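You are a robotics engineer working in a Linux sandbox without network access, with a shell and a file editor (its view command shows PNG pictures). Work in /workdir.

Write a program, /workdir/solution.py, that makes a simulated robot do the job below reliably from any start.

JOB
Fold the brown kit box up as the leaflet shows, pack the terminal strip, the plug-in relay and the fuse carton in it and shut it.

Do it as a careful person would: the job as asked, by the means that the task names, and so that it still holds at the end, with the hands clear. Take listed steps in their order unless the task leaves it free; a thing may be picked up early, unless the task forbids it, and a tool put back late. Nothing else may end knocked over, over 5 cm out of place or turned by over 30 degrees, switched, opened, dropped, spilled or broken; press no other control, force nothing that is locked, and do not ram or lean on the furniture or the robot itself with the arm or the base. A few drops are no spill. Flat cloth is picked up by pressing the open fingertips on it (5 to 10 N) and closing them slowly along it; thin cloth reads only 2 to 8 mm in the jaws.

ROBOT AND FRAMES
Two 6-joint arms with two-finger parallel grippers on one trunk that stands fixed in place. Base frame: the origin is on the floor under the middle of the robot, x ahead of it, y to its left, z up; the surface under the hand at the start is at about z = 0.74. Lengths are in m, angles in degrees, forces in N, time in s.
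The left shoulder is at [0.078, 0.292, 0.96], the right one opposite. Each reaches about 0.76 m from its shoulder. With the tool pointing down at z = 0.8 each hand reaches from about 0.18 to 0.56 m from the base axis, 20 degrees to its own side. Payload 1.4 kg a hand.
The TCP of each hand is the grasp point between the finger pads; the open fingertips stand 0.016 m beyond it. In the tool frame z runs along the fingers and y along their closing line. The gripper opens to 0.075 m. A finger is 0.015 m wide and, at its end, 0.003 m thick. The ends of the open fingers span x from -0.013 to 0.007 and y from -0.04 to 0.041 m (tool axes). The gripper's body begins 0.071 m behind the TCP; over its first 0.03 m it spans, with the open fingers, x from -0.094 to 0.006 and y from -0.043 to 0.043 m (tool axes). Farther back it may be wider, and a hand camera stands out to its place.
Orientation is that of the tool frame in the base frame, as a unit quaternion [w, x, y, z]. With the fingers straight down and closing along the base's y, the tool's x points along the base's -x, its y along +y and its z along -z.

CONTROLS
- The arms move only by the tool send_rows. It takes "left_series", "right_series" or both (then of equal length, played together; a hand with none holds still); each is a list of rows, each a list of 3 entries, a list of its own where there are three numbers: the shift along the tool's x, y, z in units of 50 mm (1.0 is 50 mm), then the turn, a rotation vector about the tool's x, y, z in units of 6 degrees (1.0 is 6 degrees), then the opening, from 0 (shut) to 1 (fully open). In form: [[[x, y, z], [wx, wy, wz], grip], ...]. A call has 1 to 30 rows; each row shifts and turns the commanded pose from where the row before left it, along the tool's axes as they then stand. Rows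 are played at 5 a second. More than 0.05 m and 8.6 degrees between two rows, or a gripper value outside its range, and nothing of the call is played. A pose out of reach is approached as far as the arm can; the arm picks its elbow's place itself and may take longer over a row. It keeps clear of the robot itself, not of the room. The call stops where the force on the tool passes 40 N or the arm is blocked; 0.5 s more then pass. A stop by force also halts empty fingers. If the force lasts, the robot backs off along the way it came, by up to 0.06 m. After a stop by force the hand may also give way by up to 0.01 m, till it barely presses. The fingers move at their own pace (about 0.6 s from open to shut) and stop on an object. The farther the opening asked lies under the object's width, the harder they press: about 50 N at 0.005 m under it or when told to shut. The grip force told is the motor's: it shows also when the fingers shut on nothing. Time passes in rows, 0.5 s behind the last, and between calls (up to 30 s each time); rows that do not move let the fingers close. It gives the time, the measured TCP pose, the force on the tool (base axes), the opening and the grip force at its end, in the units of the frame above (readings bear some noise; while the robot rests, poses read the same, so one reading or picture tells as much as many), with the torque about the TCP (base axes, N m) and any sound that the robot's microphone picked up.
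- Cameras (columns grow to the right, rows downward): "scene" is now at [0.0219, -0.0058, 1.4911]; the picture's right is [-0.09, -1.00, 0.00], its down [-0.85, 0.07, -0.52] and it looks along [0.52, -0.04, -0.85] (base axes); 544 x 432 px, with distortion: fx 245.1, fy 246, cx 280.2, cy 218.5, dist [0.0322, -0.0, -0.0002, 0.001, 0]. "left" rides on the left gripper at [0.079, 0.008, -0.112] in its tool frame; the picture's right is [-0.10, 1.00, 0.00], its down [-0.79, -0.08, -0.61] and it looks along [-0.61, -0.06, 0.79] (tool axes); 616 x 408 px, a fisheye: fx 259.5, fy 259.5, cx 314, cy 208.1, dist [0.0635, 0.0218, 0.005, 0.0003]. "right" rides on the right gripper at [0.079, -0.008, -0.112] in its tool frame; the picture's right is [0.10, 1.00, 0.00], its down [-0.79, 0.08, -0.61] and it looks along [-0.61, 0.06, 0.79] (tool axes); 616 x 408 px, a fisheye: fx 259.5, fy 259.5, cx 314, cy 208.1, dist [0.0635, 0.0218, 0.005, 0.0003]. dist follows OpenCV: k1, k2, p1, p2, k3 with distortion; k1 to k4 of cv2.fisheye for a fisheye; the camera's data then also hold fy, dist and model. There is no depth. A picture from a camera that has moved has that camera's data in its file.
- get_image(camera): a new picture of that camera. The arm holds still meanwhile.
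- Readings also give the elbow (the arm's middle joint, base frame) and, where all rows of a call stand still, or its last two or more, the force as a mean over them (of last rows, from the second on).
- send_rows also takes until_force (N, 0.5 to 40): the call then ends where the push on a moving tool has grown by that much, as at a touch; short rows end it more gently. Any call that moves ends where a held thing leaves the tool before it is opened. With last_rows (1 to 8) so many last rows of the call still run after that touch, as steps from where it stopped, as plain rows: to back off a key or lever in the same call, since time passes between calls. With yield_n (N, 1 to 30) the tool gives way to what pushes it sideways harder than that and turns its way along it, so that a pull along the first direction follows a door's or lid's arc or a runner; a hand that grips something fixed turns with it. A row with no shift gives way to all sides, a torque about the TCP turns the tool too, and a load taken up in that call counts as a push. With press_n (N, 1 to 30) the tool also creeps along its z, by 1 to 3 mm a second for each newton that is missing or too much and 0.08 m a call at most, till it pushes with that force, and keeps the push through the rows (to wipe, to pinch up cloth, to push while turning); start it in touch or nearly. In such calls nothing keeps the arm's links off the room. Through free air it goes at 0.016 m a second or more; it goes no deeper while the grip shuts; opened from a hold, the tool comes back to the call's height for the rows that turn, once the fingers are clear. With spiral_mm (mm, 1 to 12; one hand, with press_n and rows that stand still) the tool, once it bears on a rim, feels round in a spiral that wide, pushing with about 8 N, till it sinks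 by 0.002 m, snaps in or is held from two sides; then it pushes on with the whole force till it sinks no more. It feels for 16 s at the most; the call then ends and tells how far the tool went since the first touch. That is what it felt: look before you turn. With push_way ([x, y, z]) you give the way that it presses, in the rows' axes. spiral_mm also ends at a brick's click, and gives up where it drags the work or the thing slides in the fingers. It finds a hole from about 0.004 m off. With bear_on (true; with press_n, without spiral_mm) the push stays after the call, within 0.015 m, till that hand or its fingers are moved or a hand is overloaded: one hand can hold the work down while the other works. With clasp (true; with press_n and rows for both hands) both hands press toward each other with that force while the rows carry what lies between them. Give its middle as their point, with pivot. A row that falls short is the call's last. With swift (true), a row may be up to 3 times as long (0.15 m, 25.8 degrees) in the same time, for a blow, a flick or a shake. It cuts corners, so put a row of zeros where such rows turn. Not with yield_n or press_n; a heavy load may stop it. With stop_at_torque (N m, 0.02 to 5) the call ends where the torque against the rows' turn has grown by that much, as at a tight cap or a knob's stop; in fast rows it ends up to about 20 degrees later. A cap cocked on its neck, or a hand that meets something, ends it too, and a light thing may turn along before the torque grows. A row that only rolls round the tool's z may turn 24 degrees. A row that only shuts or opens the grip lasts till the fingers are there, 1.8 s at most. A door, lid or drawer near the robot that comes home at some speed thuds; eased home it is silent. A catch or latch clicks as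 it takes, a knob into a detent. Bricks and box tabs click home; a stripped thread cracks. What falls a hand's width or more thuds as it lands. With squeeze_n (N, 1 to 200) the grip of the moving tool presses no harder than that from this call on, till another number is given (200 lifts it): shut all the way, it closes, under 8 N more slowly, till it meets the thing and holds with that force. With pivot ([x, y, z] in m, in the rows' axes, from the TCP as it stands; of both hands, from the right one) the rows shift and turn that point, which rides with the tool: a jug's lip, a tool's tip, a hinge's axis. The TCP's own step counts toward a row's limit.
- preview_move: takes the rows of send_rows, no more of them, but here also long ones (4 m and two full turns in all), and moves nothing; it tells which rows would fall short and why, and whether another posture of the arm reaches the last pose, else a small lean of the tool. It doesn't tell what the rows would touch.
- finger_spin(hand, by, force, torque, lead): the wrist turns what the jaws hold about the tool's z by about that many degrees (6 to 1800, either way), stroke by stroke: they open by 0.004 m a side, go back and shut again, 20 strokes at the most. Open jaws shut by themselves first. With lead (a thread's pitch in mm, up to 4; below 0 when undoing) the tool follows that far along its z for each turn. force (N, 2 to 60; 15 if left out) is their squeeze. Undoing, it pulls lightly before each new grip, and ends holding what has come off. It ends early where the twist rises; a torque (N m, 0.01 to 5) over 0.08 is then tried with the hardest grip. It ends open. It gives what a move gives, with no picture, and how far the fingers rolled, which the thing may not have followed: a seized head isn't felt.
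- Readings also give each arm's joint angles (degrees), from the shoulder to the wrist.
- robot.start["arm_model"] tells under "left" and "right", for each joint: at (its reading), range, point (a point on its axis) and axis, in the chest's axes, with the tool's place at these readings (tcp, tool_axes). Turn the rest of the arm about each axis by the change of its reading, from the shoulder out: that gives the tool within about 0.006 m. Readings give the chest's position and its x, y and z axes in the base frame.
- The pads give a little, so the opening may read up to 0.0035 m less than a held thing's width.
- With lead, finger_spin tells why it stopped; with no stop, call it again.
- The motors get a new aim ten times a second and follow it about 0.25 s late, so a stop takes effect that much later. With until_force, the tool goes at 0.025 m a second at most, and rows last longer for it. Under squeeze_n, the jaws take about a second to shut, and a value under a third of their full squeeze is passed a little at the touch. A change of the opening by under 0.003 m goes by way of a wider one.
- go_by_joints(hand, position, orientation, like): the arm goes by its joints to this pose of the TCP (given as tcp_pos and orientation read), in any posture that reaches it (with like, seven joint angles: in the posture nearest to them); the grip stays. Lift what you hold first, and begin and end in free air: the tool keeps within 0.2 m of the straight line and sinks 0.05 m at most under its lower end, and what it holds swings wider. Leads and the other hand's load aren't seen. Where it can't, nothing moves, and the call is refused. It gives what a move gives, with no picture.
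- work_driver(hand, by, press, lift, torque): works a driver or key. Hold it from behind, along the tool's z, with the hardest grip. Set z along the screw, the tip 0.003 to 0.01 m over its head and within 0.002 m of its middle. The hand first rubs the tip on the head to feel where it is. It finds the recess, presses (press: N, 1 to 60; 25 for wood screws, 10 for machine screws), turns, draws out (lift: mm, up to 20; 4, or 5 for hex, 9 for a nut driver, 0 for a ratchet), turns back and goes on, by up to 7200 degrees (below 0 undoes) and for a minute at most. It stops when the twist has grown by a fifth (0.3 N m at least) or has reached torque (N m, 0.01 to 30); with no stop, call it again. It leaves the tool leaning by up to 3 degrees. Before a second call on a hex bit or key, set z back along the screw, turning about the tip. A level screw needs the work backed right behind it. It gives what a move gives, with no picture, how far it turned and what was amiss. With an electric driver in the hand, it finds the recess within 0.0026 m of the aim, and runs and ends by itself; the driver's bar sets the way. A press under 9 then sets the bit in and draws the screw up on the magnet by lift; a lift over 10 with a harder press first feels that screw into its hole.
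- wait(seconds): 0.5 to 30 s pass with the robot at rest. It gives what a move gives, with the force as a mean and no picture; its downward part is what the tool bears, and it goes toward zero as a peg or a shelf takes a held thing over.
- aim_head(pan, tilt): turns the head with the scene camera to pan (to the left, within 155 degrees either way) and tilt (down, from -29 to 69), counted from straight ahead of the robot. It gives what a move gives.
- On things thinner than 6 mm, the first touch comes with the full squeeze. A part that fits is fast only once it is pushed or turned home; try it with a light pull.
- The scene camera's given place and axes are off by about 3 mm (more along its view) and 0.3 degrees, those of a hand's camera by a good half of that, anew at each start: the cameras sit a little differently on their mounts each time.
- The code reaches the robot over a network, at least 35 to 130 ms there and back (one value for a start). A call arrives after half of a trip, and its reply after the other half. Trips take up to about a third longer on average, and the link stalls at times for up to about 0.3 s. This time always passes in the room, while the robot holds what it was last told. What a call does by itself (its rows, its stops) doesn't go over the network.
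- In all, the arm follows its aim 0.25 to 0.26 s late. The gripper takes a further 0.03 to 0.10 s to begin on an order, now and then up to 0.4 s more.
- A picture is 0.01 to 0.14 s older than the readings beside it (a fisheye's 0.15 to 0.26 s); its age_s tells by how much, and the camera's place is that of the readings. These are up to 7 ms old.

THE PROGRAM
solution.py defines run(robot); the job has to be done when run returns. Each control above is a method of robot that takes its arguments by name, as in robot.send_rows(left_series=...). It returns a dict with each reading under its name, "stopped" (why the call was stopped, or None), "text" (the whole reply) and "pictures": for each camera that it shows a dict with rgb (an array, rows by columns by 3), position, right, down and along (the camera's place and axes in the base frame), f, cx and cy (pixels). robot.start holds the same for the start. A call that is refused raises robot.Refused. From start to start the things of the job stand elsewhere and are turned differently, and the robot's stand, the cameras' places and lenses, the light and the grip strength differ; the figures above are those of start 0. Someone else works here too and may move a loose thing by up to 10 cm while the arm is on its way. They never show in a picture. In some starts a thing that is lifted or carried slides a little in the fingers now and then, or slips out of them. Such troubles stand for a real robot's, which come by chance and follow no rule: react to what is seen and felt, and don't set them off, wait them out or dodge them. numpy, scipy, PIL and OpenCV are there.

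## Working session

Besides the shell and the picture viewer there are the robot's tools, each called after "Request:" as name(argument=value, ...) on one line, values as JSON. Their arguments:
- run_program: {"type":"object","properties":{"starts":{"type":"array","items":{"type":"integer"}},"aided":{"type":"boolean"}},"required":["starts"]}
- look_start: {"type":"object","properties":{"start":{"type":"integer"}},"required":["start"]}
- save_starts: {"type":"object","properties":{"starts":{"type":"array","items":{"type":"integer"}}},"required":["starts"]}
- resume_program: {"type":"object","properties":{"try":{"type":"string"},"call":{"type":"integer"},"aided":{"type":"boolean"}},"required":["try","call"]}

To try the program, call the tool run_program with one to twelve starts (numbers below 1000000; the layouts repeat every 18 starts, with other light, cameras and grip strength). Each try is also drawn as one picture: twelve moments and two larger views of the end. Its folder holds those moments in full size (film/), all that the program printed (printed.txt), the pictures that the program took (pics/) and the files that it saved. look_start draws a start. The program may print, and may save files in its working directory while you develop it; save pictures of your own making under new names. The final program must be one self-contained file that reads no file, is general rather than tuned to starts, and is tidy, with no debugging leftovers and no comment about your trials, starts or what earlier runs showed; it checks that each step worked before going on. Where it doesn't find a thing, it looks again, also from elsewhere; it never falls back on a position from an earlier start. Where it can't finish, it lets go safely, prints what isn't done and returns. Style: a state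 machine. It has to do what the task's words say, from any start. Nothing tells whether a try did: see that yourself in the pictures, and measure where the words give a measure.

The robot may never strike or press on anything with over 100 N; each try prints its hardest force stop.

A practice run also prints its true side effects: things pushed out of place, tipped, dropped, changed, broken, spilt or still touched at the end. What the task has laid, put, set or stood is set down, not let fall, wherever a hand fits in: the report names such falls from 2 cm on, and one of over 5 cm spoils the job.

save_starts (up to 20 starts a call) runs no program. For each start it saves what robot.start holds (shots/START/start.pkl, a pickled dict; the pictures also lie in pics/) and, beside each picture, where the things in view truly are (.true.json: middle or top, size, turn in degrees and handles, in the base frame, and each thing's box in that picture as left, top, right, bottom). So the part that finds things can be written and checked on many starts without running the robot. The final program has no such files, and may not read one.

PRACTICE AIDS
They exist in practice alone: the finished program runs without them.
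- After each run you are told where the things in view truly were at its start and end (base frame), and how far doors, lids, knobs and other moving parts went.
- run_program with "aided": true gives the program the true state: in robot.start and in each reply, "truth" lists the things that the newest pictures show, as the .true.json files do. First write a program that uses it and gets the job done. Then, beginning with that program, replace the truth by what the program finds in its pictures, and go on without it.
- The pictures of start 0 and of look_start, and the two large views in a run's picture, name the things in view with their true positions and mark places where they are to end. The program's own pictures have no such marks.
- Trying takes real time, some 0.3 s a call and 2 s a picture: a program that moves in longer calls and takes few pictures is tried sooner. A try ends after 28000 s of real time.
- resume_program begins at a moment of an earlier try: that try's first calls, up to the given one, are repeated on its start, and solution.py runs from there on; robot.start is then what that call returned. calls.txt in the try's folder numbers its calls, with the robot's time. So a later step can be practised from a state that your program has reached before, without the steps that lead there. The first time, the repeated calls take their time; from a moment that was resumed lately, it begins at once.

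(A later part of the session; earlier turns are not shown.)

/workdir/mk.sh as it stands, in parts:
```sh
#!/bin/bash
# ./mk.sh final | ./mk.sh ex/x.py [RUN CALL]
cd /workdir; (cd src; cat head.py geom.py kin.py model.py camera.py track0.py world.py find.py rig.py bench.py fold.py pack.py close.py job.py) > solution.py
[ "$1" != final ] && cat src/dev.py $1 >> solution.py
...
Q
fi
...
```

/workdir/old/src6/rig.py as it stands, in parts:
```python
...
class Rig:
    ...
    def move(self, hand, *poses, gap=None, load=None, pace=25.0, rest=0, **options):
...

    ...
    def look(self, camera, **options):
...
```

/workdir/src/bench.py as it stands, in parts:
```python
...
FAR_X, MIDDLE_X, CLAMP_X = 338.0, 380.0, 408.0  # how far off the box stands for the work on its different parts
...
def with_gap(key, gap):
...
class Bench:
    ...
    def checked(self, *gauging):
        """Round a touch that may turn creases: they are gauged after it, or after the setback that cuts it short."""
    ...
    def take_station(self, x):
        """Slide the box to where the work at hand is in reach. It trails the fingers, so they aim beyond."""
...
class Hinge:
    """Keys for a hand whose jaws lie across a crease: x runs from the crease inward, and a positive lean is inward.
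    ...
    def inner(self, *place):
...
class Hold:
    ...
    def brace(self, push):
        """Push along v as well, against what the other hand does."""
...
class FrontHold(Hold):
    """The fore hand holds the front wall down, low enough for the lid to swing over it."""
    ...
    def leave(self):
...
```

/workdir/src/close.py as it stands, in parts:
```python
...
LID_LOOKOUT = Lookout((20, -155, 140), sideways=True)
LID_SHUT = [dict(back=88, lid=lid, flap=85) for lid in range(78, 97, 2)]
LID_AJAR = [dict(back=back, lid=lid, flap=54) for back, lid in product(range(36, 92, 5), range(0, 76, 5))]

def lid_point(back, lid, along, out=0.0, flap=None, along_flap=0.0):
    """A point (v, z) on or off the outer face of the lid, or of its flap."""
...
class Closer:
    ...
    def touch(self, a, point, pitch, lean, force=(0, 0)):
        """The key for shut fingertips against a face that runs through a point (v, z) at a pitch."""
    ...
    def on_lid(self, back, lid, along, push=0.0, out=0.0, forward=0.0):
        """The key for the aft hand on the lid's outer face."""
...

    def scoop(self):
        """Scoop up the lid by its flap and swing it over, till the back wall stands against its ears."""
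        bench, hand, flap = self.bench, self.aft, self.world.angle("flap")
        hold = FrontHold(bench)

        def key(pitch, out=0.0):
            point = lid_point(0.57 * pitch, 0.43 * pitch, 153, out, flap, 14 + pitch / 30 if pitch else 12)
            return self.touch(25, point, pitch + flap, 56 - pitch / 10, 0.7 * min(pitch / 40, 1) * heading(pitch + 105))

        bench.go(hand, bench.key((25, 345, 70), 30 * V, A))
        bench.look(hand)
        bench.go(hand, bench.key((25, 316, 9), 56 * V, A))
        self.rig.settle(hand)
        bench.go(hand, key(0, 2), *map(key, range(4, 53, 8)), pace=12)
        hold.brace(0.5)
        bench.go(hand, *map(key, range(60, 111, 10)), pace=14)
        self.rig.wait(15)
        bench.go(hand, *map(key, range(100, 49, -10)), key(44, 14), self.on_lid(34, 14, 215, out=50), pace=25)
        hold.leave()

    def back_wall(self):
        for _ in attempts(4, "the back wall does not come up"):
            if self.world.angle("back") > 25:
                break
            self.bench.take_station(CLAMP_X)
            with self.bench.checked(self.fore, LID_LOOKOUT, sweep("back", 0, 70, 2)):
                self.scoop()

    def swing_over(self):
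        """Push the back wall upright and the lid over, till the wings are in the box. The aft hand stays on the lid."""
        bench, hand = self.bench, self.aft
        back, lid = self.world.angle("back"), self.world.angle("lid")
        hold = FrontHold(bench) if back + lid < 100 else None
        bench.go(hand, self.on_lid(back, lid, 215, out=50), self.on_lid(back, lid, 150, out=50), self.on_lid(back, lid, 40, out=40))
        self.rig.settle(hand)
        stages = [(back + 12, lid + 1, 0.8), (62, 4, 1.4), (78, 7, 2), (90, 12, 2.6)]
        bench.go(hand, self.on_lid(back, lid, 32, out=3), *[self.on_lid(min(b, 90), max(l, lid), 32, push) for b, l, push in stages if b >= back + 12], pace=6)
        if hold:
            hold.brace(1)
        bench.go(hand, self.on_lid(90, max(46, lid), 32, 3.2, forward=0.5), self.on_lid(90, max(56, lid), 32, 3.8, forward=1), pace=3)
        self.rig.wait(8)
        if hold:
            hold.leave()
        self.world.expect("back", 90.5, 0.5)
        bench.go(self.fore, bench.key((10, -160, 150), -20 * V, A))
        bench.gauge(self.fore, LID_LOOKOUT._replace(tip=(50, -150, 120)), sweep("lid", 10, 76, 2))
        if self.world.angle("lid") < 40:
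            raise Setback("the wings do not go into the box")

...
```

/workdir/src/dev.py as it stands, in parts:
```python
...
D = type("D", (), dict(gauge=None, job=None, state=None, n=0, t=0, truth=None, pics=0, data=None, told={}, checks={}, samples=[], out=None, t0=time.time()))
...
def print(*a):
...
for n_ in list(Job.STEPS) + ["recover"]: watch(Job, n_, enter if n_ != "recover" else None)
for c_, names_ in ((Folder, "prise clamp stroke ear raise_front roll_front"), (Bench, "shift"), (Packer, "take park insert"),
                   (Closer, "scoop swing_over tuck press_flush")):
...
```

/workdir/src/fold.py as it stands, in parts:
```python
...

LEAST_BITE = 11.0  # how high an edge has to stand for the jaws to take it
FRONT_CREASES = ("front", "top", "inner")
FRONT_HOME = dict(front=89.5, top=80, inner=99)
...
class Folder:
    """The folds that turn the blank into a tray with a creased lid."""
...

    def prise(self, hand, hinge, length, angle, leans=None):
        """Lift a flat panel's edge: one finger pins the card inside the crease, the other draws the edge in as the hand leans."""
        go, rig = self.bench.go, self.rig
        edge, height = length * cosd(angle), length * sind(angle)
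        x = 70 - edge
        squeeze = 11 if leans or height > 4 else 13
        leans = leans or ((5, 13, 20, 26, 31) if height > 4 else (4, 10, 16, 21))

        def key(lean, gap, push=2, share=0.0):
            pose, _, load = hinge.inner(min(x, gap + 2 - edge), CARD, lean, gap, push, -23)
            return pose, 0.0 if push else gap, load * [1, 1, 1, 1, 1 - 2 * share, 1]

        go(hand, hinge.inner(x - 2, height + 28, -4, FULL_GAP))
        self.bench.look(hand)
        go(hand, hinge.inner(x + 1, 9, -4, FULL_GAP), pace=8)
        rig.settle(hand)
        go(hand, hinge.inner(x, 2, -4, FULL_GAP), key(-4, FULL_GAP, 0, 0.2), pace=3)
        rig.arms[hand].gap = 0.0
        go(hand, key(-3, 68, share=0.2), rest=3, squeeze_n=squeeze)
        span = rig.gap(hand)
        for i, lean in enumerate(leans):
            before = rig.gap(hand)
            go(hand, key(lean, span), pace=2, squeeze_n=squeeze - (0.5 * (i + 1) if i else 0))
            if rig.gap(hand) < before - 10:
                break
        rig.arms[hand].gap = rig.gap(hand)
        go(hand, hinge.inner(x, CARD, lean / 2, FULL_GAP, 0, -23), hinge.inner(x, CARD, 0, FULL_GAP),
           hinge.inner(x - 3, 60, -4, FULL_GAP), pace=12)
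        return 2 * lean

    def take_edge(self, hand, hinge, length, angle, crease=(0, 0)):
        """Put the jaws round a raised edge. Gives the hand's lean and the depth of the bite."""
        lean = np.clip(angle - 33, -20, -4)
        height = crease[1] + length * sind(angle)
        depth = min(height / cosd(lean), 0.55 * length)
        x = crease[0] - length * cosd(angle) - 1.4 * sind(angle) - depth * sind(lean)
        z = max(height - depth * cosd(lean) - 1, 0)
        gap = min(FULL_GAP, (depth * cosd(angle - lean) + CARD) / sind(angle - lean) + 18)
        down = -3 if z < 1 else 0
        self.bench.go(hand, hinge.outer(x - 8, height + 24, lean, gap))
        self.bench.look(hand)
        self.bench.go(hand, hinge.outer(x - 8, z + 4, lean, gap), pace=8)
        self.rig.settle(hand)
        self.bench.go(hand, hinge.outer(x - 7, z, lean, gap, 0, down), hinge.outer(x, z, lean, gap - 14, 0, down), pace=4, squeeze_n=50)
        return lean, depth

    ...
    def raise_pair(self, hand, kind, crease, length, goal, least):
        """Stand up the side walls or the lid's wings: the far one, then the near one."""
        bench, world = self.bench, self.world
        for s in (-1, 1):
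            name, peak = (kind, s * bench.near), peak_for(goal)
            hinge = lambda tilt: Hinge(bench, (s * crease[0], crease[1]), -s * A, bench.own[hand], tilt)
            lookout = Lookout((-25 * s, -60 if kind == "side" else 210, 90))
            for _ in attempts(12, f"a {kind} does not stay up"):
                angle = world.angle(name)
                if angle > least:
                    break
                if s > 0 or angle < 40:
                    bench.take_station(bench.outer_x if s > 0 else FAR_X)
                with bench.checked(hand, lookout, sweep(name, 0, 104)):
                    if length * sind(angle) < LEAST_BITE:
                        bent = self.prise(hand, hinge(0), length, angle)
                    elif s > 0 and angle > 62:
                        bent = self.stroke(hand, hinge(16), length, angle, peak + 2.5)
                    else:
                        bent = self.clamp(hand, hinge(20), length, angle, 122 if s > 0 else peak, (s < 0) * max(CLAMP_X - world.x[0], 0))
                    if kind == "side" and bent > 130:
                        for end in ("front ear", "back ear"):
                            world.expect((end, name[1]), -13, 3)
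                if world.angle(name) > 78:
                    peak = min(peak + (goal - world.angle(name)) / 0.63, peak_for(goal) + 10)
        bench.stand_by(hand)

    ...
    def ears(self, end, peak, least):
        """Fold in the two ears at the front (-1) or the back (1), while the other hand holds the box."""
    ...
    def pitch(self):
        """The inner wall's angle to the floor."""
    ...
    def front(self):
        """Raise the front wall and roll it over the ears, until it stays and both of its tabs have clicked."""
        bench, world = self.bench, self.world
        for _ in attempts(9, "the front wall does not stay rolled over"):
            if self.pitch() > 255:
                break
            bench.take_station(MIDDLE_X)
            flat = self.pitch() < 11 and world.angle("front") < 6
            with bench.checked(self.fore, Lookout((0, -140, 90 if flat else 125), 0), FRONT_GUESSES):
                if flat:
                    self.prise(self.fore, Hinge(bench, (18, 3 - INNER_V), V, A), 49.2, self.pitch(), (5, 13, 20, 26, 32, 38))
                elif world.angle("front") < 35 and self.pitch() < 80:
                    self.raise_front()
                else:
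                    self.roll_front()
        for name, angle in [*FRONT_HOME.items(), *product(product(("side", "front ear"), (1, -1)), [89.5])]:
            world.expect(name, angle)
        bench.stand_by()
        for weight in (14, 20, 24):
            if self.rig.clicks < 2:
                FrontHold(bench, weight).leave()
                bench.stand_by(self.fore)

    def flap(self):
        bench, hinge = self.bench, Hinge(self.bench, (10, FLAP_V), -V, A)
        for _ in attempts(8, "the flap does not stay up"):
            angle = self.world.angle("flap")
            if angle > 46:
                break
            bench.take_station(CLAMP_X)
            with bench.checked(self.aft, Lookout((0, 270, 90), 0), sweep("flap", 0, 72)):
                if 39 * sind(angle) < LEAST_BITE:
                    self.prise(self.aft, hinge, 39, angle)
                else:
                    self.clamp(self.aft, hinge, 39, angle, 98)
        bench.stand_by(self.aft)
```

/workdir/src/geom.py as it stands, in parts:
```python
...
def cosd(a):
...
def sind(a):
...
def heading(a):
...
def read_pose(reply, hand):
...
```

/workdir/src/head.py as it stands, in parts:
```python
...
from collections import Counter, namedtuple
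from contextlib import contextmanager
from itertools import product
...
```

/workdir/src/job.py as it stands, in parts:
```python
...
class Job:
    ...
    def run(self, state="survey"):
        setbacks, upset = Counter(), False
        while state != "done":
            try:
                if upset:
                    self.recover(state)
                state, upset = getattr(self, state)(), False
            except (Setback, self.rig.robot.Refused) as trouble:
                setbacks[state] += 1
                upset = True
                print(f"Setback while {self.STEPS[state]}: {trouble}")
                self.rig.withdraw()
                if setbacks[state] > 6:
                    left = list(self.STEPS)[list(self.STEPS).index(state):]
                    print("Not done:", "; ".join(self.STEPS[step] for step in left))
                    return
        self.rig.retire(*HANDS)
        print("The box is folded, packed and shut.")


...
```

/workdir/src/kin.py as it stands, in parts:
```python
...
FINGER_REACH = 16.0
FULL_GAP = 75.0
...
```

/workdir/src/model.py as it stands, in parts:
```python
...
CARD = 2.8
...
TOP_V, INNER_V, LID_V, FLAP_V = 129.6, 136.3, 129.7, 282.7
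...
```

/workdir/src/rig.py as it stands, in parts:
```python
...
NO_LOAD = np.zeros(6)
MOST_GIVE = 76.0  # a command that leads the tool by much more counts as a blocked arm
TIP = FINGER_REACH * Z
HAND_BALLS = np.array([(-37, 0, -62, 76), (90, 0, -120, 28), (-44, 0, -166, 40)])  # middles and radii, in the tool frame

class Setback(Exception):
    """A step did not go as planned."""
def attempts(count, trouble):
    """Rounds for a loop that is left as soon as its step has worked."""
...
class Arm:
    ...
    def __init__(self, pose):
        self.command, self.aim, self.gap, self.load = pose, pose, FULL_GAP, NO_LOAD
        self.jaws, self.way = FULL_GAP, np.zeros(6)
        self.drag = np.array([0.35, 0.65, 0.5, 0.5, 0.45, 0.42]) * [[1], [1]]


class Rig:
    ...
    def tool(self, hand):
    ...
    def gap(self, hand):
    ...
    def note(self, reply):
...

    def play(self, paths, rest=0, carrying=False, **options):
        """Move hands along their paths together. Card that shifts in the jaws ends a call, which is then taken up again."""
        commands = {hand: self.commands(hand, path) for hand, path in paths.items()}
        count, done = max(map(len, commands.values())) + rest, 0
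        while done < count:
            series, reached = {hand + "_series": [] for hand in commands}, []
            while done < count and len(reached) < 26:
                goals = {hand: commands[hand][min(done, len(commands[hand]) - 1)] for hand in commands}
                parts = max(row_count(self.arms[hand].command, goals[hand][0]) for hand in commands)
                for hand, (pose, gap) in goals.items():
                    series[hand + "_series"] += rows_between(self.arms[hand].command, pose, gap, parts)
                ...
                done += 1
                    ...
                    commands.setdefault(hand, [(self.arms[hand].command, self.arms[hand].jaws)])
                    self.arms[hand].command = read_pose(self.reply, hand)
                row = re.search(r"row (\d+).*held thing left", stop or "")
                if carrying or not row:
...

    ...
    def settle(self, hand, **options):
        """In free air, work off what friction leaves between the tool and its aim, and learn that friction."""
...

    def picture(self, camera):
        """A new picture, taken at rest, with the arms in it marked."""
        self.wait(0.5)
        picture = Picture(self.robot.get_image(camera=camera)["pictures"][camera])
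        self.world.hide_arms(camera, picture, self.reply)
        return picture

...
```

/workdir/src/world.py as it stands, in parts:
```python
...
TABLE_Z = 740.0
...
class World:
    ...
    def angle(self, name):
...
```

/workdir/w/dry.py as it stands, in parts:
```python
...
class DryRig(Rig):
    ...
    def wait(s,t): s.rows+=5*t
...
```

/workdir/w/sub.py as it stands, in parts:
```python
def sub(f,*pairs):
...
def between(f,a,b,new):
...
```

```bash
cd /workdir && cat > w/ed1.py <<'E'
exec(open('w/sub.py').read())
sub('head.py',("from contextlib import contextmanager","from contextlib import contextmanager, suppress"))
sub('rig.py',
("TIP = FINGER_REACH * Z\n","PATIENCE = 2700.0  # seconds after which the job is given up\nTIP = FINGER_REACH * Z\n"),
("        self.jaws, self.way = FULL_GAP, np.zeros(6)\n","        self.jaws, self.way, self.adrift = FULL_GAP, np.zeros(6), False\n"),
('''    def play(self, paths, rest=0, carrying=False, **options):
        """Move hands along their paths together. Card that shifts in the jaws ends a call, which is then taken up again."""
''','''    def anchor(self):
        """A stop leaves the arms' commands known only to some degrees. Set them anew, once the hands are in free air."""
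        if any(arm.load[:3].any() for arm in self.arms.values()):
            return
        for hand, arm in self.arms.items():
            if arm.adrift and self.tool(hand)[2, 3] > TABLE_Z + 95:
                arm.adrift, (x, y, z, w) = False, Rotation.from_matrix(arm.command[:3, :3]).as_quat()
                with suppress(self.robot.Refused):
                    self.note(self.robot.go_by_joints(hand=hand, position=(arm.command[:3, 3] / 1000).tolist(), orientation=[w, x, y, z],
                                                      like=list(self.reply[hand + "_joint angles"])))

    def play(self, paths, rest=0, carrying=False, **options):
        """Move hands along their paths together. Card that shifts in the jaws ends a call, which is then taken up again."""
        self.anchor()
'''),
("                    self.arms[hand].command = read_pose(self.reply, hand)\n","                    self.arms[hand].command, self.arms[hand].adrift = read_pose(self.reply, hand), True\n"),
('''        """A new picture, taken at rest, with the arms in it marked."""
''','''        """A new picture, taken at rest, with the arms in it marked."""
        if self.overdue():
            raise Setback("the time is up")
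'''),
('''    def picture(self, camera):''','''    def overdue(self):
        return self.reply["time"] > PATIENCE

    def picture(self, camera):'''))
sub('job.py',("if setbacks[state] > 6:","if setbacks[state] > 6 or self.rig.overdue():"))
between('fold.py','    def prise(','    def take_edge(','''    def prise(self, hand, hinge, length, angle, lean):
        """Lift a flat panel's edge: one finger pins the card inside the crease, the other draws the edge in as the hand leans.
        The edge creeps off the fingertip, so the hand leans and lets go in one quick move."""
        go, rig = self.bench.go, self.rig
        edge, height = length * cosd(angle), length * sind(angle)
        x = 70 - edge

        def key(lean, gap, push=2, share=0.0):
            pose, _, load = hinge.inner(min(x, gap + 2 - edge), CARD, lean, gap, push, -21)
            return pose, 0.0 if push else gap, load * [1, 1, 1, 1, 1 - 2 * share, 1]

        go(hand, hinge.inner(x - 2, height + 28, -4, FULL_GAP))
        self.bench.look(hand)
        go(hand, hinge.inner(x + 1, 9, -4, FULL_GAP), pace=8)
        rig.settle(hand)
        go(hand, hinge.inner(x, 2, -4, FULL_GAP), key(-4, FULL_GAP, 0, 0.2), pace=3)
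        rig.arms[hand].gap = 0.0
        go(hand, key(-3, 68, share=0.2), rest=3, squeeze_n=SQUEEZE)
        path = [key(a, rig.gap(hand)) for a in [*np.arange(RATE - 3, lean, RATE), lean, lean, lean]]
        try:
            rig.play({hand: path + [with_gap(path[-1], FULL_GAP)]})
        except Setback:
            rig.play({hand: [(rig.tool(hand), FULL_GAP, NO_LOAD)]}, rest=1)
        go(hand, hinge.inner(x, CARD, lean / 2, FULL_GAP, 0, -13), hinge.inner(x, CARD, 0, FULL_GAP),
           hinge.inner(x - 3, 60, -4, FULL_GAP), pace=12)
        return 2 * lean

''')
sub('fold.py',
("LEAST_BITE = 11.0  # how high an edge has to stand for the jaws to take it\n","LEAST_BITE = (12.0, 8.0)  # how high an edge has to stand for the jaws to take it: surely, and with luck\nSQUEEZE, RATE = 12, 6\n"),
('for _ in attempts(12, f"a {kind}','for attempt in attempts(12, f"a {kind}'),
("if length * sind(angle) < LEAST_BITE:\n                        bent = self.prise(hand, hinge(0), length, angle)","if length * sind(angle) < LEAST_BITE[attempt % 2]:\n                        bent = self.prise(hand, hinge(0), length, angle, 27)"),
("Hinge(bench, (18, 3 - INNER_V), V, A), 49.2, self.pitch(), (5, 13, 20, 26, 32, 38))","Hinge(bench, (24, 3 - INNER_V), V, A), 49.2, self.pitch(), 33)"),
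('for _ in attempts(8, "the flap','for attempt in attempts(8, "the flap'),
("if 39 * sind(angle) < LEAST_BITE:\n                    self.prise(self.aft, hinge, 39, angle)","if 39 * sind(angle) < LEAST_BITE[attempt % 2]:\n                    self.prise(self.aft, hinge, 39, angle, 24)"))
E
python3 w/ed1.py; grep -n "SQUEEZE\|RATE\|LEAST_BITE" src/fold.py; cat w/sub.py; python3 w/pri.py 068 front 2 | cut -c1-220
```

```text
3:LEAST_BITE = (12.0, 8.0)  # how high an edge has to stand for the jaws to take it: surely, and with luck
4:SQUEEZE, RATE = 12, 6
49:        go(hand, key(-3, 68, share=0.2), rest=3, squeeze_n=SQUEEZE)
50:        path = [key(a, rig.gap(hand)) for a in [*np.arange(RATE - 3, lean, RATE), lean, lean, lean]]
136:                    if length * sind(angle) < LEAST_BITE[attempt % 2]:
309:                if 39 * sind(angle) < LEAST_BITE[attempt % 2]:
def sub(f,*pairs):
    s=open('/workdir/src/'+f).read()
    for a,b in pairs:
        assert a in s,(f,a)
        s=s.replace(a,b)
    open('/workdir/src/'+f,'w').write(s)
def between(f,a,b,new):
    s=open('/workdir/src/'+f).read(); i=s.index(a); j=s.index(b,i) if b else len(s)
    open('/workdir/src/'+f,'w').write(s[:i]+new+s[j:])
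18 566 v-189,-115 z-1,2 > v-184,-115 z-1,1 -0,1,0 g68/7 | -0,5,5 g68/13 | -0,11,10 g67/9 | -0,17,14 g62/8 | -0,23,14 g58/6 | -0,6,-1 g21/0
18 592 v-188,-113 z-1,2 > v-184,-111 z-1,2 -0,6,-1 g73/7 | -0,12,3 g72/12 | -0,18,8 g71/6 | -0,24,12 g66/8 | -0,29,14 g63/7 | -0,33,12 g53/6
20 497 v-189,-114 z-2,1 > v-185,-114 z-2,1 -0,1,0 g70/9 | -0,6,6 g68/11 | -0,12,11 g68/6 | -0,17,15 g66/6 | -0,25,15 g65/7 | -0,33,15 g64/5 | -0,40,15 g62/4
21 611 v-190,-116 z-2,1 > v-183,-116 z-2,1 -0,0,-0 g67/10 | -0,6,5 g67/7 | -0,11,11 g63/9 | -0,1,-1 g50/0
21 630 v-189,-114 z-2,2 > v-182,-117 z-2,1 -0,1,-1 g65/15 | -0,6,4 g64/10 | -0,11,9 g63/6 | -0,16,14 g62/7 | -0,23,14 g61/5 | -0,7,-1 g27/0
23 884 v-190,-115 z-4,-1 > v-183,-115 z-3,-1 -0,0,-0 g69/12 | -0,5,5 g68/8 | -0,11,11 g65/9 | -0,16,14 g62/8 | -0,21,14 g58/6 | -0,5,-1 g37/0
23 902 v-190,-116 z-3,-0 > v-183,-118 z-2,-0 -0,5,-1 g66/9 | -0,10,3 g65/7 | -0,16,8 g62/9 | -0,20,12 g59/7 | -0,19,12 g49/13 | -0,22,15 g49/6 | -2,2,0 g0/45
24 666 v-189,-115 z-3,-1 > v-184,-115 z-3,-1 -0,0,-0 g69/14 | -0,6,5 g69/11 | -0,11,10 g68/7 | -0,1,-0 g51/0
24 682 v-189,-114 z-3,0 > v-184,-117 z-3,-1 -0,1,-0 g67/7 | -0,6,5 g65/11 | -0,11,10 g64/7 | -0,16,15 g64/9 | -0,23,15 g62/9 | -0,31,15 g60/6 | -0,36,14 g56/6
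25 442 v-189,-115 z-2,1 > v-184,-116 z-2,1 -0,0,0 g68/7 | -0,6,5 g68/9 | -0,12,11 g67/9 | -0,17,15 g66/8 | -0,24,15 g65/9 | -0,32,15 g63/7 | -0,40,15 g62/5
27 480 v-188,-114 z-1,2 > v-183,-113 z-1,1 -0,0,-0 g70/7 | -0,5,4 g69/9 | -0,11,10 g69/9 | -0,17,14 g67/8 | -0,24,15 g66/7 | -0,32,15 g64/5 | -0,40,15 g62/5
27 505 v-188,-115 z-0,2 > v-182,-114 z-1,2 -0,15,-1 g68/12 | -0,21,3 g67/8 | -0,28,7 g64/13 | -0,34,10 g60/7 | -0,38,12 g56/6 | -0,39,12 g48/13 | -0,42,15 g47/9
28 503 v-188,-114 z-1,1 > v-184,-114 z-1,2 -0,0,0 g69/14 | -0,6,5 g69/11 | -0,11,11 g68/7 | -0,16,15 g64/10 | -0,4,0 g47/0
28 524 v-187,-113 z-0,3 > v-183,-113 z-0,2 -0,4,0 g70/8 | -0,9,5 g68/11 | -0,16,10 g67/6 | -0,21,15 g66/5 | -0,27,17 g64/6 | -0,32,17 g57/6 | -0,34,18 g54/5
29 611 v-190,-116 z-5,-2 > v-184,-115 z-4,-2 -0,0,-0 g70/13 | -0,6,5 g69/10 | -0,12,11 g68/6 | -0,0,-0 g49/0
29 631 v-190,-115 z-5,-2 > v-184,-116 z-5,-3 -0,1,-0 g68/12 | -0,6,5 g68/10 | -0,11,11 g63/8 | -0,1,-1 g50/0
30 428 v-190,-116 z-3,0 > v-184,-118 z-3,-1 -0,1,-0 g67/8 | -0,6,5 g66/8 | -0,11,10 g65/9 | -0,16,15 g64/9 | -0,24,14 g62/5 | 0,30,14 g56/6 | -0,10,-1 g43/0
30 450 v-189,-115 z-3,0 > v-185,-116 z-3,-1 -0,10,-1 g69/13 | -0,16,3 g68/9 | -0,22,8 g64/10 | -0,27,11 g59/8 | -0,27,11 g48/6
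32 492 v-190,-115 z-2,0 > v-185,-116 z-2,0 -0,0,-0 g69/11 | -0,6,5 g68/9 | -0,11,11 g63/9 | -0,1,-0 g42/0
32 509 v-189,-114 z-1,1 > v-185,-116 z-1,1 -0,1,-0 g69/13 | -0,6,5 g68/10 | -0,11,11 g66/0 | -0,15,14 g62/7 | -0,4,-1 g33/0
35 656 v-190,-116 z-3,-0 > v-183,-118 z-3,-1 -0,1,0 g65/8 | -0,6,5 g63/11 | -0,11,10 g63/7 | -0,16,15 g62/9 | -0,23,15 g60/8 | -0,8,-1 g23/0
35 682 v-186,-112 z-4,-1 > v-181,-114 z-3,-1 -0,7,-1 g67/7 | -0,13,3 g65/10 | -0,20,7 g64/10 | -0,25,11 g63/9 | -0,30,14 g61/7 | 1,34,13 g56/2 | -0,7,-0 g28/0
```

```bash
cd /workdir && cat > w/ed2.py <<'E'
exec(open('w/sub.py').read())
sub('fold.py',
("SQUEEZE, RATE = 12, 6\n","SQUEEZE, RATE, ASK = 12, 6, 0\n"),
("return pose, 0.0 if push else gap, load","return pose, ASK if push else gap, load"),
("rig.arms[hand].gap = 0.0\n","rig.arms[hand].gap = ASK\n"),
("rig.play({hand: path + [with_gap(path[-1], FULL_GAP)]})","rig.play({hand: path + [with_gap(path[-1], FULL_GAP)]}, carrying=True)"))
between('close.py','    def scoop(','    def swing_over(','''    def scoop(self):
        """Scoop up the lid by its flap and swing it over, till the back wall stands against its ears."""
        bench, hand = self.bench, self.aft
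        rest, flap = np.array([self.world.angle("back"), self.world.angle("lid")]), self.world.angle("flap")
        swing = [74, 36 + 1.3 * rest[1]] - rest
        hold = FrontHold(bench)

        def key(share, out=0.0):
            back, lid = rest + share * swing
            point = lid_point(back, lid, 153, out, flap, 14 + 3.5 * share if share else 12)
            return self.touch(25, point, back + lid + flap, 56 - (back + lid) / 10, 0.7 * min(2.8 * share, 1) * heading(back + lid + 105))

        bench.go(hand, bench.key((25, 345, 70 + rest.sum()), 30 * V, A))
        bench.look(hand)
        bench.go(hand, key(0, 30) if rest.sum() > 8 else bench.key((25, 316, 9), 56 * V, A))
        self.rig.settle(hand)
        bench.go(hand, key(0, 2), *map(key, np.linspace(0.04, 0.47, 7)), pace=12)
        hold.brace(0.5)
        bench.go(hand, *map(key, np.linspace(0.55, 1, 6)), pace=14)
        self.rig.wait(15)
        bench.go(hand, *map(key, np.linspace(0.91, 0.45, 6)), key(0.4, 14), self.on_lid(34, 14 + rest[1], 215, out=50), pace=25)
        hold.leave()

    def back_wall(self):
        for _ in attempts(4, "the back wall does not come up"):
            if self.world.angle("back") > 25:
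                break
            if self.pitch() < 8:
                self.bench.take_station(CLAMP_X)
            with self.bench.checked(self.fore, LID_LOOKOUT, LID_RAISED):
                self.scoop()

''')
sub('close.py',("LID_AJAR = ","LID_RAISED = [dict(back=back, lid=lid) for back, lid in product(range(0, 61, 4), (0, 8, 16, 24, 32, 42))]\nLID_AJAR = "))
sub('dev.py',("for c_, names_ in ((Folder, \"prise clamp stroke ear raise_front roll_front\")","for c_, names_ in ((Folder, \"prise clamp stroke ear raise_front roll_front lock_front\")"))
E
python3 w/ed2.py; cat > ex/a3.py <<'E'
FIX=8
import random
_prise=Folder.prise
def prise(self,hand,hinge,length,angle,lean):
    global SQUEEZE,RATE,ASK
    SQUEEZE,RATE,ASK=random.SystemRandom().choice(list(product((11,16),(4,8),(0,46))))
    print("VAR",D.n,SQUEEZE,RATE,ASK,length,round(angle))
    return _prise(self,hand,hinge,length,angle,lean)
Folder.prise=prise
E
./mk.sh ex/a3.py; cat w/dry.py; cat src/pack.py
```

```text
# dry run of the whole job against a stand-in robot: joint room, hand clearance, trunk clearance
import sys,pickle,glob,json
exec(''.join(open(f'/workdir/src/{n}.py').read() for n in 'head geom kin model camera track0 world find rig bench fold pack close job'.split()))
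from scipy.spatial import ConvexHull,cKDTree
np.set_printoptions(suppress=True, linewidth=200, precision=1)
src=open('/workdir/w/tools.py').read(); exec(src[src.index('def cloud'):src.index('def draw')])
class DryRig(Rig):
    def __init__(s,st):
        s.world=World(st); s.arms={h:Arm(read_pose(st,h)) for h in HANDS}; s.worst={}; s.tag=''; s.clicks=0; s.held=None; s.reply={'stopped':None}; s.rows=0
    def mark(s,k,v,info):
        k=(s.tag,k)
        if k not in s.worst or v<s.worst[k][0]: s.worst[k]=(v,info)
    def joints(s,h): return s.world.chains[h].solve(s.arms[h].aim)[0]
    def play(s,paths,rest=0,carrying=False,**o):
        C={h:s.commands(h,p) for h,p in paths.items()}; n=max(map(len,paths.values())); s.rows+=n+rest+3
        for i in range(n):
            for h,p in paths.items():
                a=s.arms[h]; a.aim,a.gap,a.load=p[min(i,len(p)-1)]; a.command=C[h][min(i,len(p)-1)][0]
                ch=s.world.chains[h]; q,r=ch.solve(a.aim); at=apply(inverse(s.world.box())@a.aim,TIP); q2,r2=ch.solve(a.command)
                s.mark('room '+h[0],min(r,r2+2,q[2]-35),(np.round(at),np.round(q)))
                b=apply(a.command,HAND_BALLS[:,:3]); s.mark('body '+h[0],(np.hypot(np.maximum(b[:,0]-150,0),np.maximum(b[:,2]-880,0))-HAND_BALLS[:,3]).min(),np.round(at))
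            if i%2==0 or i==n-1:
                L,R=s.arms['left'],s.arms['right']; gl,gr=round(L.gap/15)*15,round(R.gap/15)*15
                if np.linalg.norm(L.aim[:3,3]-R.aim[:3,3])<420: s.mark('hands',min(between(L.aim,gl,R.aim,gr),between(L.command,gl,R.command,gr)),np.round(at))
        if o.get('squeeze_n')==14: s.clicks+=2
    def settle(s,*a,**k): pass
    def wait(s,t): s.rows+=5*t
    def tool(s,h): return s.arms[h].aim
    def gap(s,h): return s.arms[h].gap or (28 if s.tag.startswith(('take','park','insert')) else 0)
    def report(s):
        for (t,k),(v,i) in s.worst.items():
            if v<{'r':4,'b':8,"h":62}[k[0]]: print('  ',t,k,round(v),i)
NEXT={}
def gauge(b,hand,lookout,*searches):
    if lookout:
        camera = A if lookout.sideways else b.own[hand]
        b.rig.travel(hand, b.key(lookout.tip, lookout.lean * b.own[hand], camera)[0], gap=0)
    t=b.rig.tag.split()[0]
    for g in searches[:1]:
      for n in g[0]:
        a=b.world.angle(n); k=n if isinstance(n,str) else n[0]
        v={'prise':14 if a<5 else 25,'stroke':93 if k=='wing' else 88,'ear':92,'raise_front':50 if k=='front' else 20,'roll_front':FRONT_HOME.get(k),'scoop':43,'swing_over':51,'tuck':90,'press_flush':92}.get(t)
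        if t=='prise' and k in FRONT_CREASES: v=14*(k=='top')
        if t=='clamp': v=52 if k=='flap' else 70 if n[1]*b.near>0 else 93 if k=='wing' else 88
        b.world.expect(n,v)
Bench.gauge=gauge; Bench.look=Bench.find_again=lambda *a,**k:None
def tagged(cls,n):
    f=getattr(cls,n)
    def g(self,*a,**k):
        self.rig.tag=n+' '+' '.join(str(x) for x in a if isinstance(x,(str,int)))+f' x{self.world.x[0]:.0f}'; return f(self,*a,**k)
    setattr(cls,n,g)
for c,ns in ((Folder,"prise clamp stroke ears ear raise_front roll_front"),(Bench,"shift"),(Packer,"take park insert"),(Closer,"scoop swing_over tuck press_flush")):
    for n in ns.split(): tagged(c,n)
def sight(p,hand,name,place,floor=0):
    if p.rig.tag.startswith(('park','insert')):
        T=p.rig.arms[hand].aim; p.parts[name]=Sighting(np.array(place),np.degrees(np.arctan2(T[1,0],T[0,0])),1)
        if p.rig.tag.startswith('park'): print('   parked',name,np.round(place))
    return p.parts[name]
Packer.sight=sight
for s in eval(sys.argv[1]):
    st=pickle.load(open(f'/workdir/shots/{s}/start.pkl','rb')); T={}
    for f in glob.glob(f'/workdir/shots/{s}/pics/*.true.json'):
        for t in json.load(open(f))['things']: T[t['name']]=t
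    j=Job.__new__(Job); j.rig=rig=DryRig(st); j.world=w=rig.world; b=T['brown kit box']; w.reset(BOX,[b['centre'][0]*1000,b['centre'][1]*1000,b['yaw']],1)
    parts={n:Sighting(np.array(T[n]['centre'][:2])*1000,T[n]['yaw'],1) for n in PART_SIZE}
    p=Picture(st['pictures']['scene']); w.hide_arms('scene',p,st); view=TopView(p,p.pose,0,5); loose=distance_to_blank(w.box(),view.places)<15
    for q in parts.values(): loose|=np.linalg.norm(view.places-q.place,axis=-1)<65
    j.bench=bench=Bench(rig,Table(view,loose)); j.folder,j.packer,j.closer=Folder(bench),Packer(bench,parts),Closer(bench)
    print(s,w.x[BOX],'outer',bench.outer_x,[np.round(q.place) for q in parts.values()]); rig.tag='survey'; rig.retire(*HANDS)
    for hand,v in ((bench.fore,-30),(bench.aft,150)):
        for twist,height in ((0,170),(40,110),(-40,110)): rig.travel(hand,rig.vantage(hand,apply(w.box(),(0,v,0))[:2],height,twist))
        rig.retire(hand)
    state='clear'
    try:
        while state!='done':
            if len(sys.argv)>2 and state==sys.argv[2]: bench.take_station(FAR_X); break
            state=getattr(j,state)()
    except Setback as e: print('  SETBACK',state,e)
    rig.report(); print('   time',rig.rows/5)
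# ---------------------------------------------------------------- moving the parts

GRIP = 9 * Z  # the point of the tool at which a part's middle is held
PACK_LEAN = 15
CARRY_HEIGHT, OVER_WALL = 35.0, 68.0


def backed(pose, distance):
    return shifted(pose, -distance * pose[:3, 2])


def distance_to(point, low, high):
    return np.linalg.norm(point - np.clip(point, low, high), axis=-1)


def distance_to_blank(box, places):
    return distance_to((places - box[:2, 3]) @ box[:2, :2], (-SIDE_EDGE, -INNER_EDGE), (SIDE_EDGE, FLAP_EDGE))


class Packer:
    """Finds the parts, moves them off the work area and sets them into the box."""

    def __init__(self, bench, parts):
        self.bench, self.rig, self.world, self.parts = bench, bench.rig, bench.world, parts
        self.row = {}

    def sight(self, hand, name, place, floor=0.0):
        """Look for a part near a place, from where the hand is."""
        self.rig.settle(hand)
        part = self.rig.top_view(hand, self.rig.picture(hand), PART_HEIGHT + floor, 1.25, place, (300, 300)).find_part(name)
        self.parts[name] = part
        return part

    def search(self, name):
        """Look for a part with the head camera, then with each hand's camera from several places."""
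        self.rig.retire(*HANDS)
        best = self.rig.top_view("scene", self.rig.picture("scene"), PART_HEIGHT, 2.5).find_part(name)
        for hand, place in product(HANDS, [(470, 420), (300, 450), (540, 260)]):
            if best.fit > 0.55:
                break
            self.rig.travel(hand, self.rig.vantage(hand, np.multiply(place, (1, self.world.chains[hand].side)), 230))
            best = max(best, self.rig.top_view(hand, self.rig.picture(hand), PART_HEIGHT, 2.5).find_part(name), key=lambda part: part.fit)
            self.rig.retire(hand)
        if best.fit < 0.3:
            raise Setback(f"the {name} is nowhere to be seen")
        self.parts[name] = best

    def ease(self, hand, grasp):
        return min(self.rig.ease(hand, pose) for pose in (grasp, backed(grasp, 70), shifted(grasp, CARRY_HEIGHT * Z)))

    @staticmethod
    def grasp(place, yaw, lean=(0, 0), gap=60):
        """The pose that holds a part which lies at a place, with the camera toward the yaw."""
        R = turn(Z, yaw) @ pointing(lean, (1, 0))
        height = 4.5 - (TIP - GRIP) @ R[2] + abs(R[2, :2]) @ (TIP_HALF + [0, gap / 2])
        return frame(R, [*place, TABLE_Z + height] - R @ GRIP)

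    def best_grasp(self, hand, part):
        """Of the grasps that the arm reaches, the one that leans most like the hand in the box."""
        leans = sorted(product(range(-21, 55, 6), range(-24, 25, 6)), key=lambda lean: abs(lean[0] - PACK_LEAN) + 3 * abs(lean[1]))
        for lean in leans:
            grasp = max((self.grasp(part.place, part.yaw + flip, lean) for flip in (0, 180)), key=lambda pose: self.ease(hand, pose))
            if self.ease(hand, grasp) > 5:
                return grasp
        raise Setback("a part lies out of reach")

    def clearance(self, place):
        """How far a place lies from where the blank and the hands will move."""
        bench, goal = self.bench, self.bench.station(FAR_X)
        point = np.array([place[0], STATION_Y - bench.near * place[1]])
        boxes = [blend(self.world.box(), frame(turn(Z, goal[2]), (*goal[:2], TABLE_Z)), s) for s in (0, 0.25, 0.5, 0.75)]
        return min(distance_to(point, (200, -245), (bench.outer_x + 200, 370)), *[distance_to_blank(box, place) for box in boxes],
                   distance_to(point, (CLAMP_X - 80, 0), (CLAMP_X + 80, 450)))

    def in_the_way(self, name):
        """Whether a part lies in the work area, or so far off that it has to be fetched first."""
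        place = self.parts[name].place
        reach = np.linalg.norm(place - self.world.chains[self.hand_for(place)].column[:2])
        return self.clearance(place) < np.hypot(*PART_SIZE[name]) / 2 + 5 or reach > 430

    @staticmethod
    def hand_for(place):
        return "left" if place[1] > 0 else "right"

    def take(self, name):
        """Find a part and lift it. Gives the hand and its grasp."""
        rig, width = self.rig, PART_SIZE[name][1]
        for _ in attempts(5, f"the {name} cannot be picked up"):
            if self.parts[name].fit < 0.3:
                self.search(name)
            place = self.parts[name].place
            hand = self.hand_for(place)
            self.rig.retire(HANDS[hand == "left"])
            rig.travel(hand, rig.vantage(hand, place, 115), gap=FULL_GAP)
            part = self.sight(hand, name, place)
            for _ in range(3):
                if part.fit < 0.3:
                    break
                grasp, before = self.best_grasp(hand, part), part
                rig.travel(hand, backed(grasp, 70), gap=FULL_GAP)
                part = self.sight(hand, name, part.place)
                if part.fit < 0.6 or np.linalg.norm(part.place - before.place) > 20 or abs(wrap(part.yaw - before.yaw, 180)) > 25:
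                    continue
                grasp = self.best_grasp(hand, part)
                rig.travel(hand, backed(grasp, 30), gap=width + 28, pace=20)
                rig.settle(hand)
                rig.travel(hand, grasp, pace=8, rest=1)
                rig.play({hand: [(grasp, 0, NO_LOAD)]}, rest=6, squeeze_n=25)
                if 15 < rig.gap(hand) < width + 8:
                    rig.travel(hand, shifted(grasp, CARRY_HEIGHT * Z), pace=12, carrying=True)
                    return hand, grasp
                rig.play({hand: [(grasp, width + 28, NO_LOAD)]}, rest=3)
                rig.travel(hand, backed(grasp, 70), gap=FULL_GAP)
                part = self.sight(hand, name, part.place)

    def set_down(self, hand, pose, play):
        """Lower the held part until it bears, let go by a little play, and draw the fingers out."""
        rig, gap = self.rig, self.rig.gap(hand) + play
        rig.settle(hand, carrying=True)
        rig.travel(hand, shifted(pose, 6 * Z), pace=12, carrying=True)
        rig.settle(hand, carrying=True)
        rig.play({hand: [(shifted(pose, 3 * Z), 0, NO_LOAD), (pose, 0, NO_LOAD), (pose, 0, load_at(-2 * Z))]}, rest=1, carrying=True)
        rig.play({hand: [(pose, gap, NO_LOAD)]}, rest=3)
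        rig.travel(hand, backed(pose, 30), pace=8)
        rig.travel(hand, backed(pose, 60), backed(pose, 80), gap=gap + 10, pace=20)

    def carry(self, hand, *poses):
        """Carry the held part low. If the arm is stopped with the part still in its jaws, it is set down on the spot."""
        try:
            self.rig.travel(hand, *poses, pace=25, carrying=True)
        except Setback:
            if self.rig.gap(hand) > 15 and "held thing" not in (self.rig.reply["stopped"] or ""):
                tool = self.rig.tool(hand)
                self.set_down(hand, shifted(tool, (TABLE_Z + 6 - apply(tool, TIP)[2]) * Z), 15)
            raise

    def free_spot(self, hand, name, grasp):
        """Where a part is out of the way and easy to take again: the place, and the pose that sets it down there."""
        chain, radius = self.world.chains[hand], np.hypot(*PART_SIZE[name]) / 2
        others = [part.place for other, part in self.parts.items() if other != name and part.fit > 0.3]
        grip, facing = apply(grasp, GRIP), np.degrees(np.arctan2(grasp[1, 0], grasp[0, 0]))

        def rate(place):
            toward = chain.column[:2] - place
            pose = shifted(about(grip, Z, np.degrees(np.arctan2(toward[1], toward[0])) - facing) @ grasp, [*(place - grip[:2]), 0])
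            margins = [self.clearance(place) - radius - 12, self.bench.table.room(place) - radius - 15, 410 - np.linalg.norm(toward),
                       3 * (self.ease(hand, pose) - 6), *[np.linalg.norm(place - other) - 105 for other in others]]
            return min(0, *margins) - 0.01 * np.linalg.norm(place - (400, 360 * chain.side)), place, pose

        return max((rate(np.array([x, y * chain.side])) for x in range(280, 540, 20) for y in range(340, 560, 20)), key=lambda spot: spot[0])[1:]

    def park(self, hand, name, grasp):
        place, pose = self.free_spot(hand, name, grasp)
        toward = self.world.chains[hand].column[:2] - grasp[:2, 3]
        drawn_in = shifted(grasp, [*(unit(toward) * np.clip(grasp[0, 3] - 470, 0, 150)), CARRY_HEIGHT])
        self.carry(hand, drawn_in, shifted(pose, CARRY_HEIGHT * Z))
        self.set_down(hand, pose, 18)
        self.sight(hand, name, place)

    def clear(self):
        """Move the parts that lie in the way aside."""
        for name in self.parts:
            if self.parts[name].fit < 0.3:
                self.search(name)
        for name in sorted(self.parts, key=lambda name: -abs(self.parts[name].place[1])):
            for _ in attempts(4, f"the {name} is still in the way"):
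                if self.parts[name].fit < 0.3:
                    self.search(name)
                if not self.in_the_way(name):
                    break
                hand, grasp = self.take(name)
                self.park(hand, name, grasp)
        self.rig.retire(*HANDS)

    def insert(self, hand, name, a):
        """Carry a part into its row of the box. The aft hand goes round the raised lid."""
        bench, world = self.bench, self.world
        place = lambda a, v: apply(world.box(), bench.mirror * (a, v, 0))[:2]
        pose = lambda a, v, z: shifted(self.grasp(place(a, v), world.x[2] + 90 * bench.own[hand][1], (PACK_LEAN, 0)), z * Z)
        way = [(a, -160)] if hand == bench.fore else [(150, 335), (150, 10)]
        self.carry(hand, *[pose(*point, CARRY_HEIGHT) for point in way], pose(*way[-1], OVER_WALL), pose(a, 4, OVER_WALL))
        bench.look(hand, carrying=True)
        self.rig.travel(hand, pose(a, 4, OVER_WALL), carrying=True)
        self.set_down(hand, pose(a, 4, CARD), 11)
        self.sight(hand, name, place(a, 4), CARD)
        self.rig.travel(hand, *[pose(*point, 85) for point in way[::-1]], gap=FULL_GAP)

    def is_packed(self, name):
        part = self.parts[name]
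        return part.fit > 0.3 and (abs(apply(inverse(self.world.box()), [*part.place, TABLE_Z])[:2]) < (76, 62)).all()

    def rows(self):
        """Where across the box each part goes. Those on the aft hand's side, which has the longer way, go nearest."""
        rows, a = {}, -64
        for name in sorted(self.parts, key=lambda name: self.parts[name].fit and self.hand_for(self.parts[name].place) == self.bench.aft):
            rows[name] = a + PART_SIZE[name][1] / 2
            a += PART_SIZE[name][1] + 15
        return rows

    def pack(self):
        self.row = rows = self.row or self.rows()
        for name in PART_SIZE:
            for _ in attempts(5, f"the {name} is not in the box"):
                if self.parts[name].fit < 0.3:
                    self.search(name)
                if self.is_packed(name):
                    break
                hand, grasp = self.take(name)
                if abs(grasp[2, 2] + cosd(PACK_LEAN)) < 0.002 and grasp[2, 0] < 0:
                    self.insert(hand, name, rows[name])
                else:
                    self.park(hand, name, grasp)
        self.rig.retire(*HANDS)
```

```bash
cd /workdir && sed -i "s/o.get('squeeze_n')==14/o.get('squeeze_n')==25/; s/'scoop':43,/'scoop':43*(k=='back'),/" w/dry.py && python3 w/dry.py "[0]" && ./mk.sh ex/a3.py
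```

```text
0 [ 431.   54. -157.] outer 430.0 [array([384., 279.]), array([653., 136.]), array([ 504., -406.])]
   parked fuse carton [ 400 -460]
   parked terminal strip [400 360]
   parked plug-in relay [400 480]
   tuck  x401 hands 62 [25. 23. 71.]
   time 884.4
```

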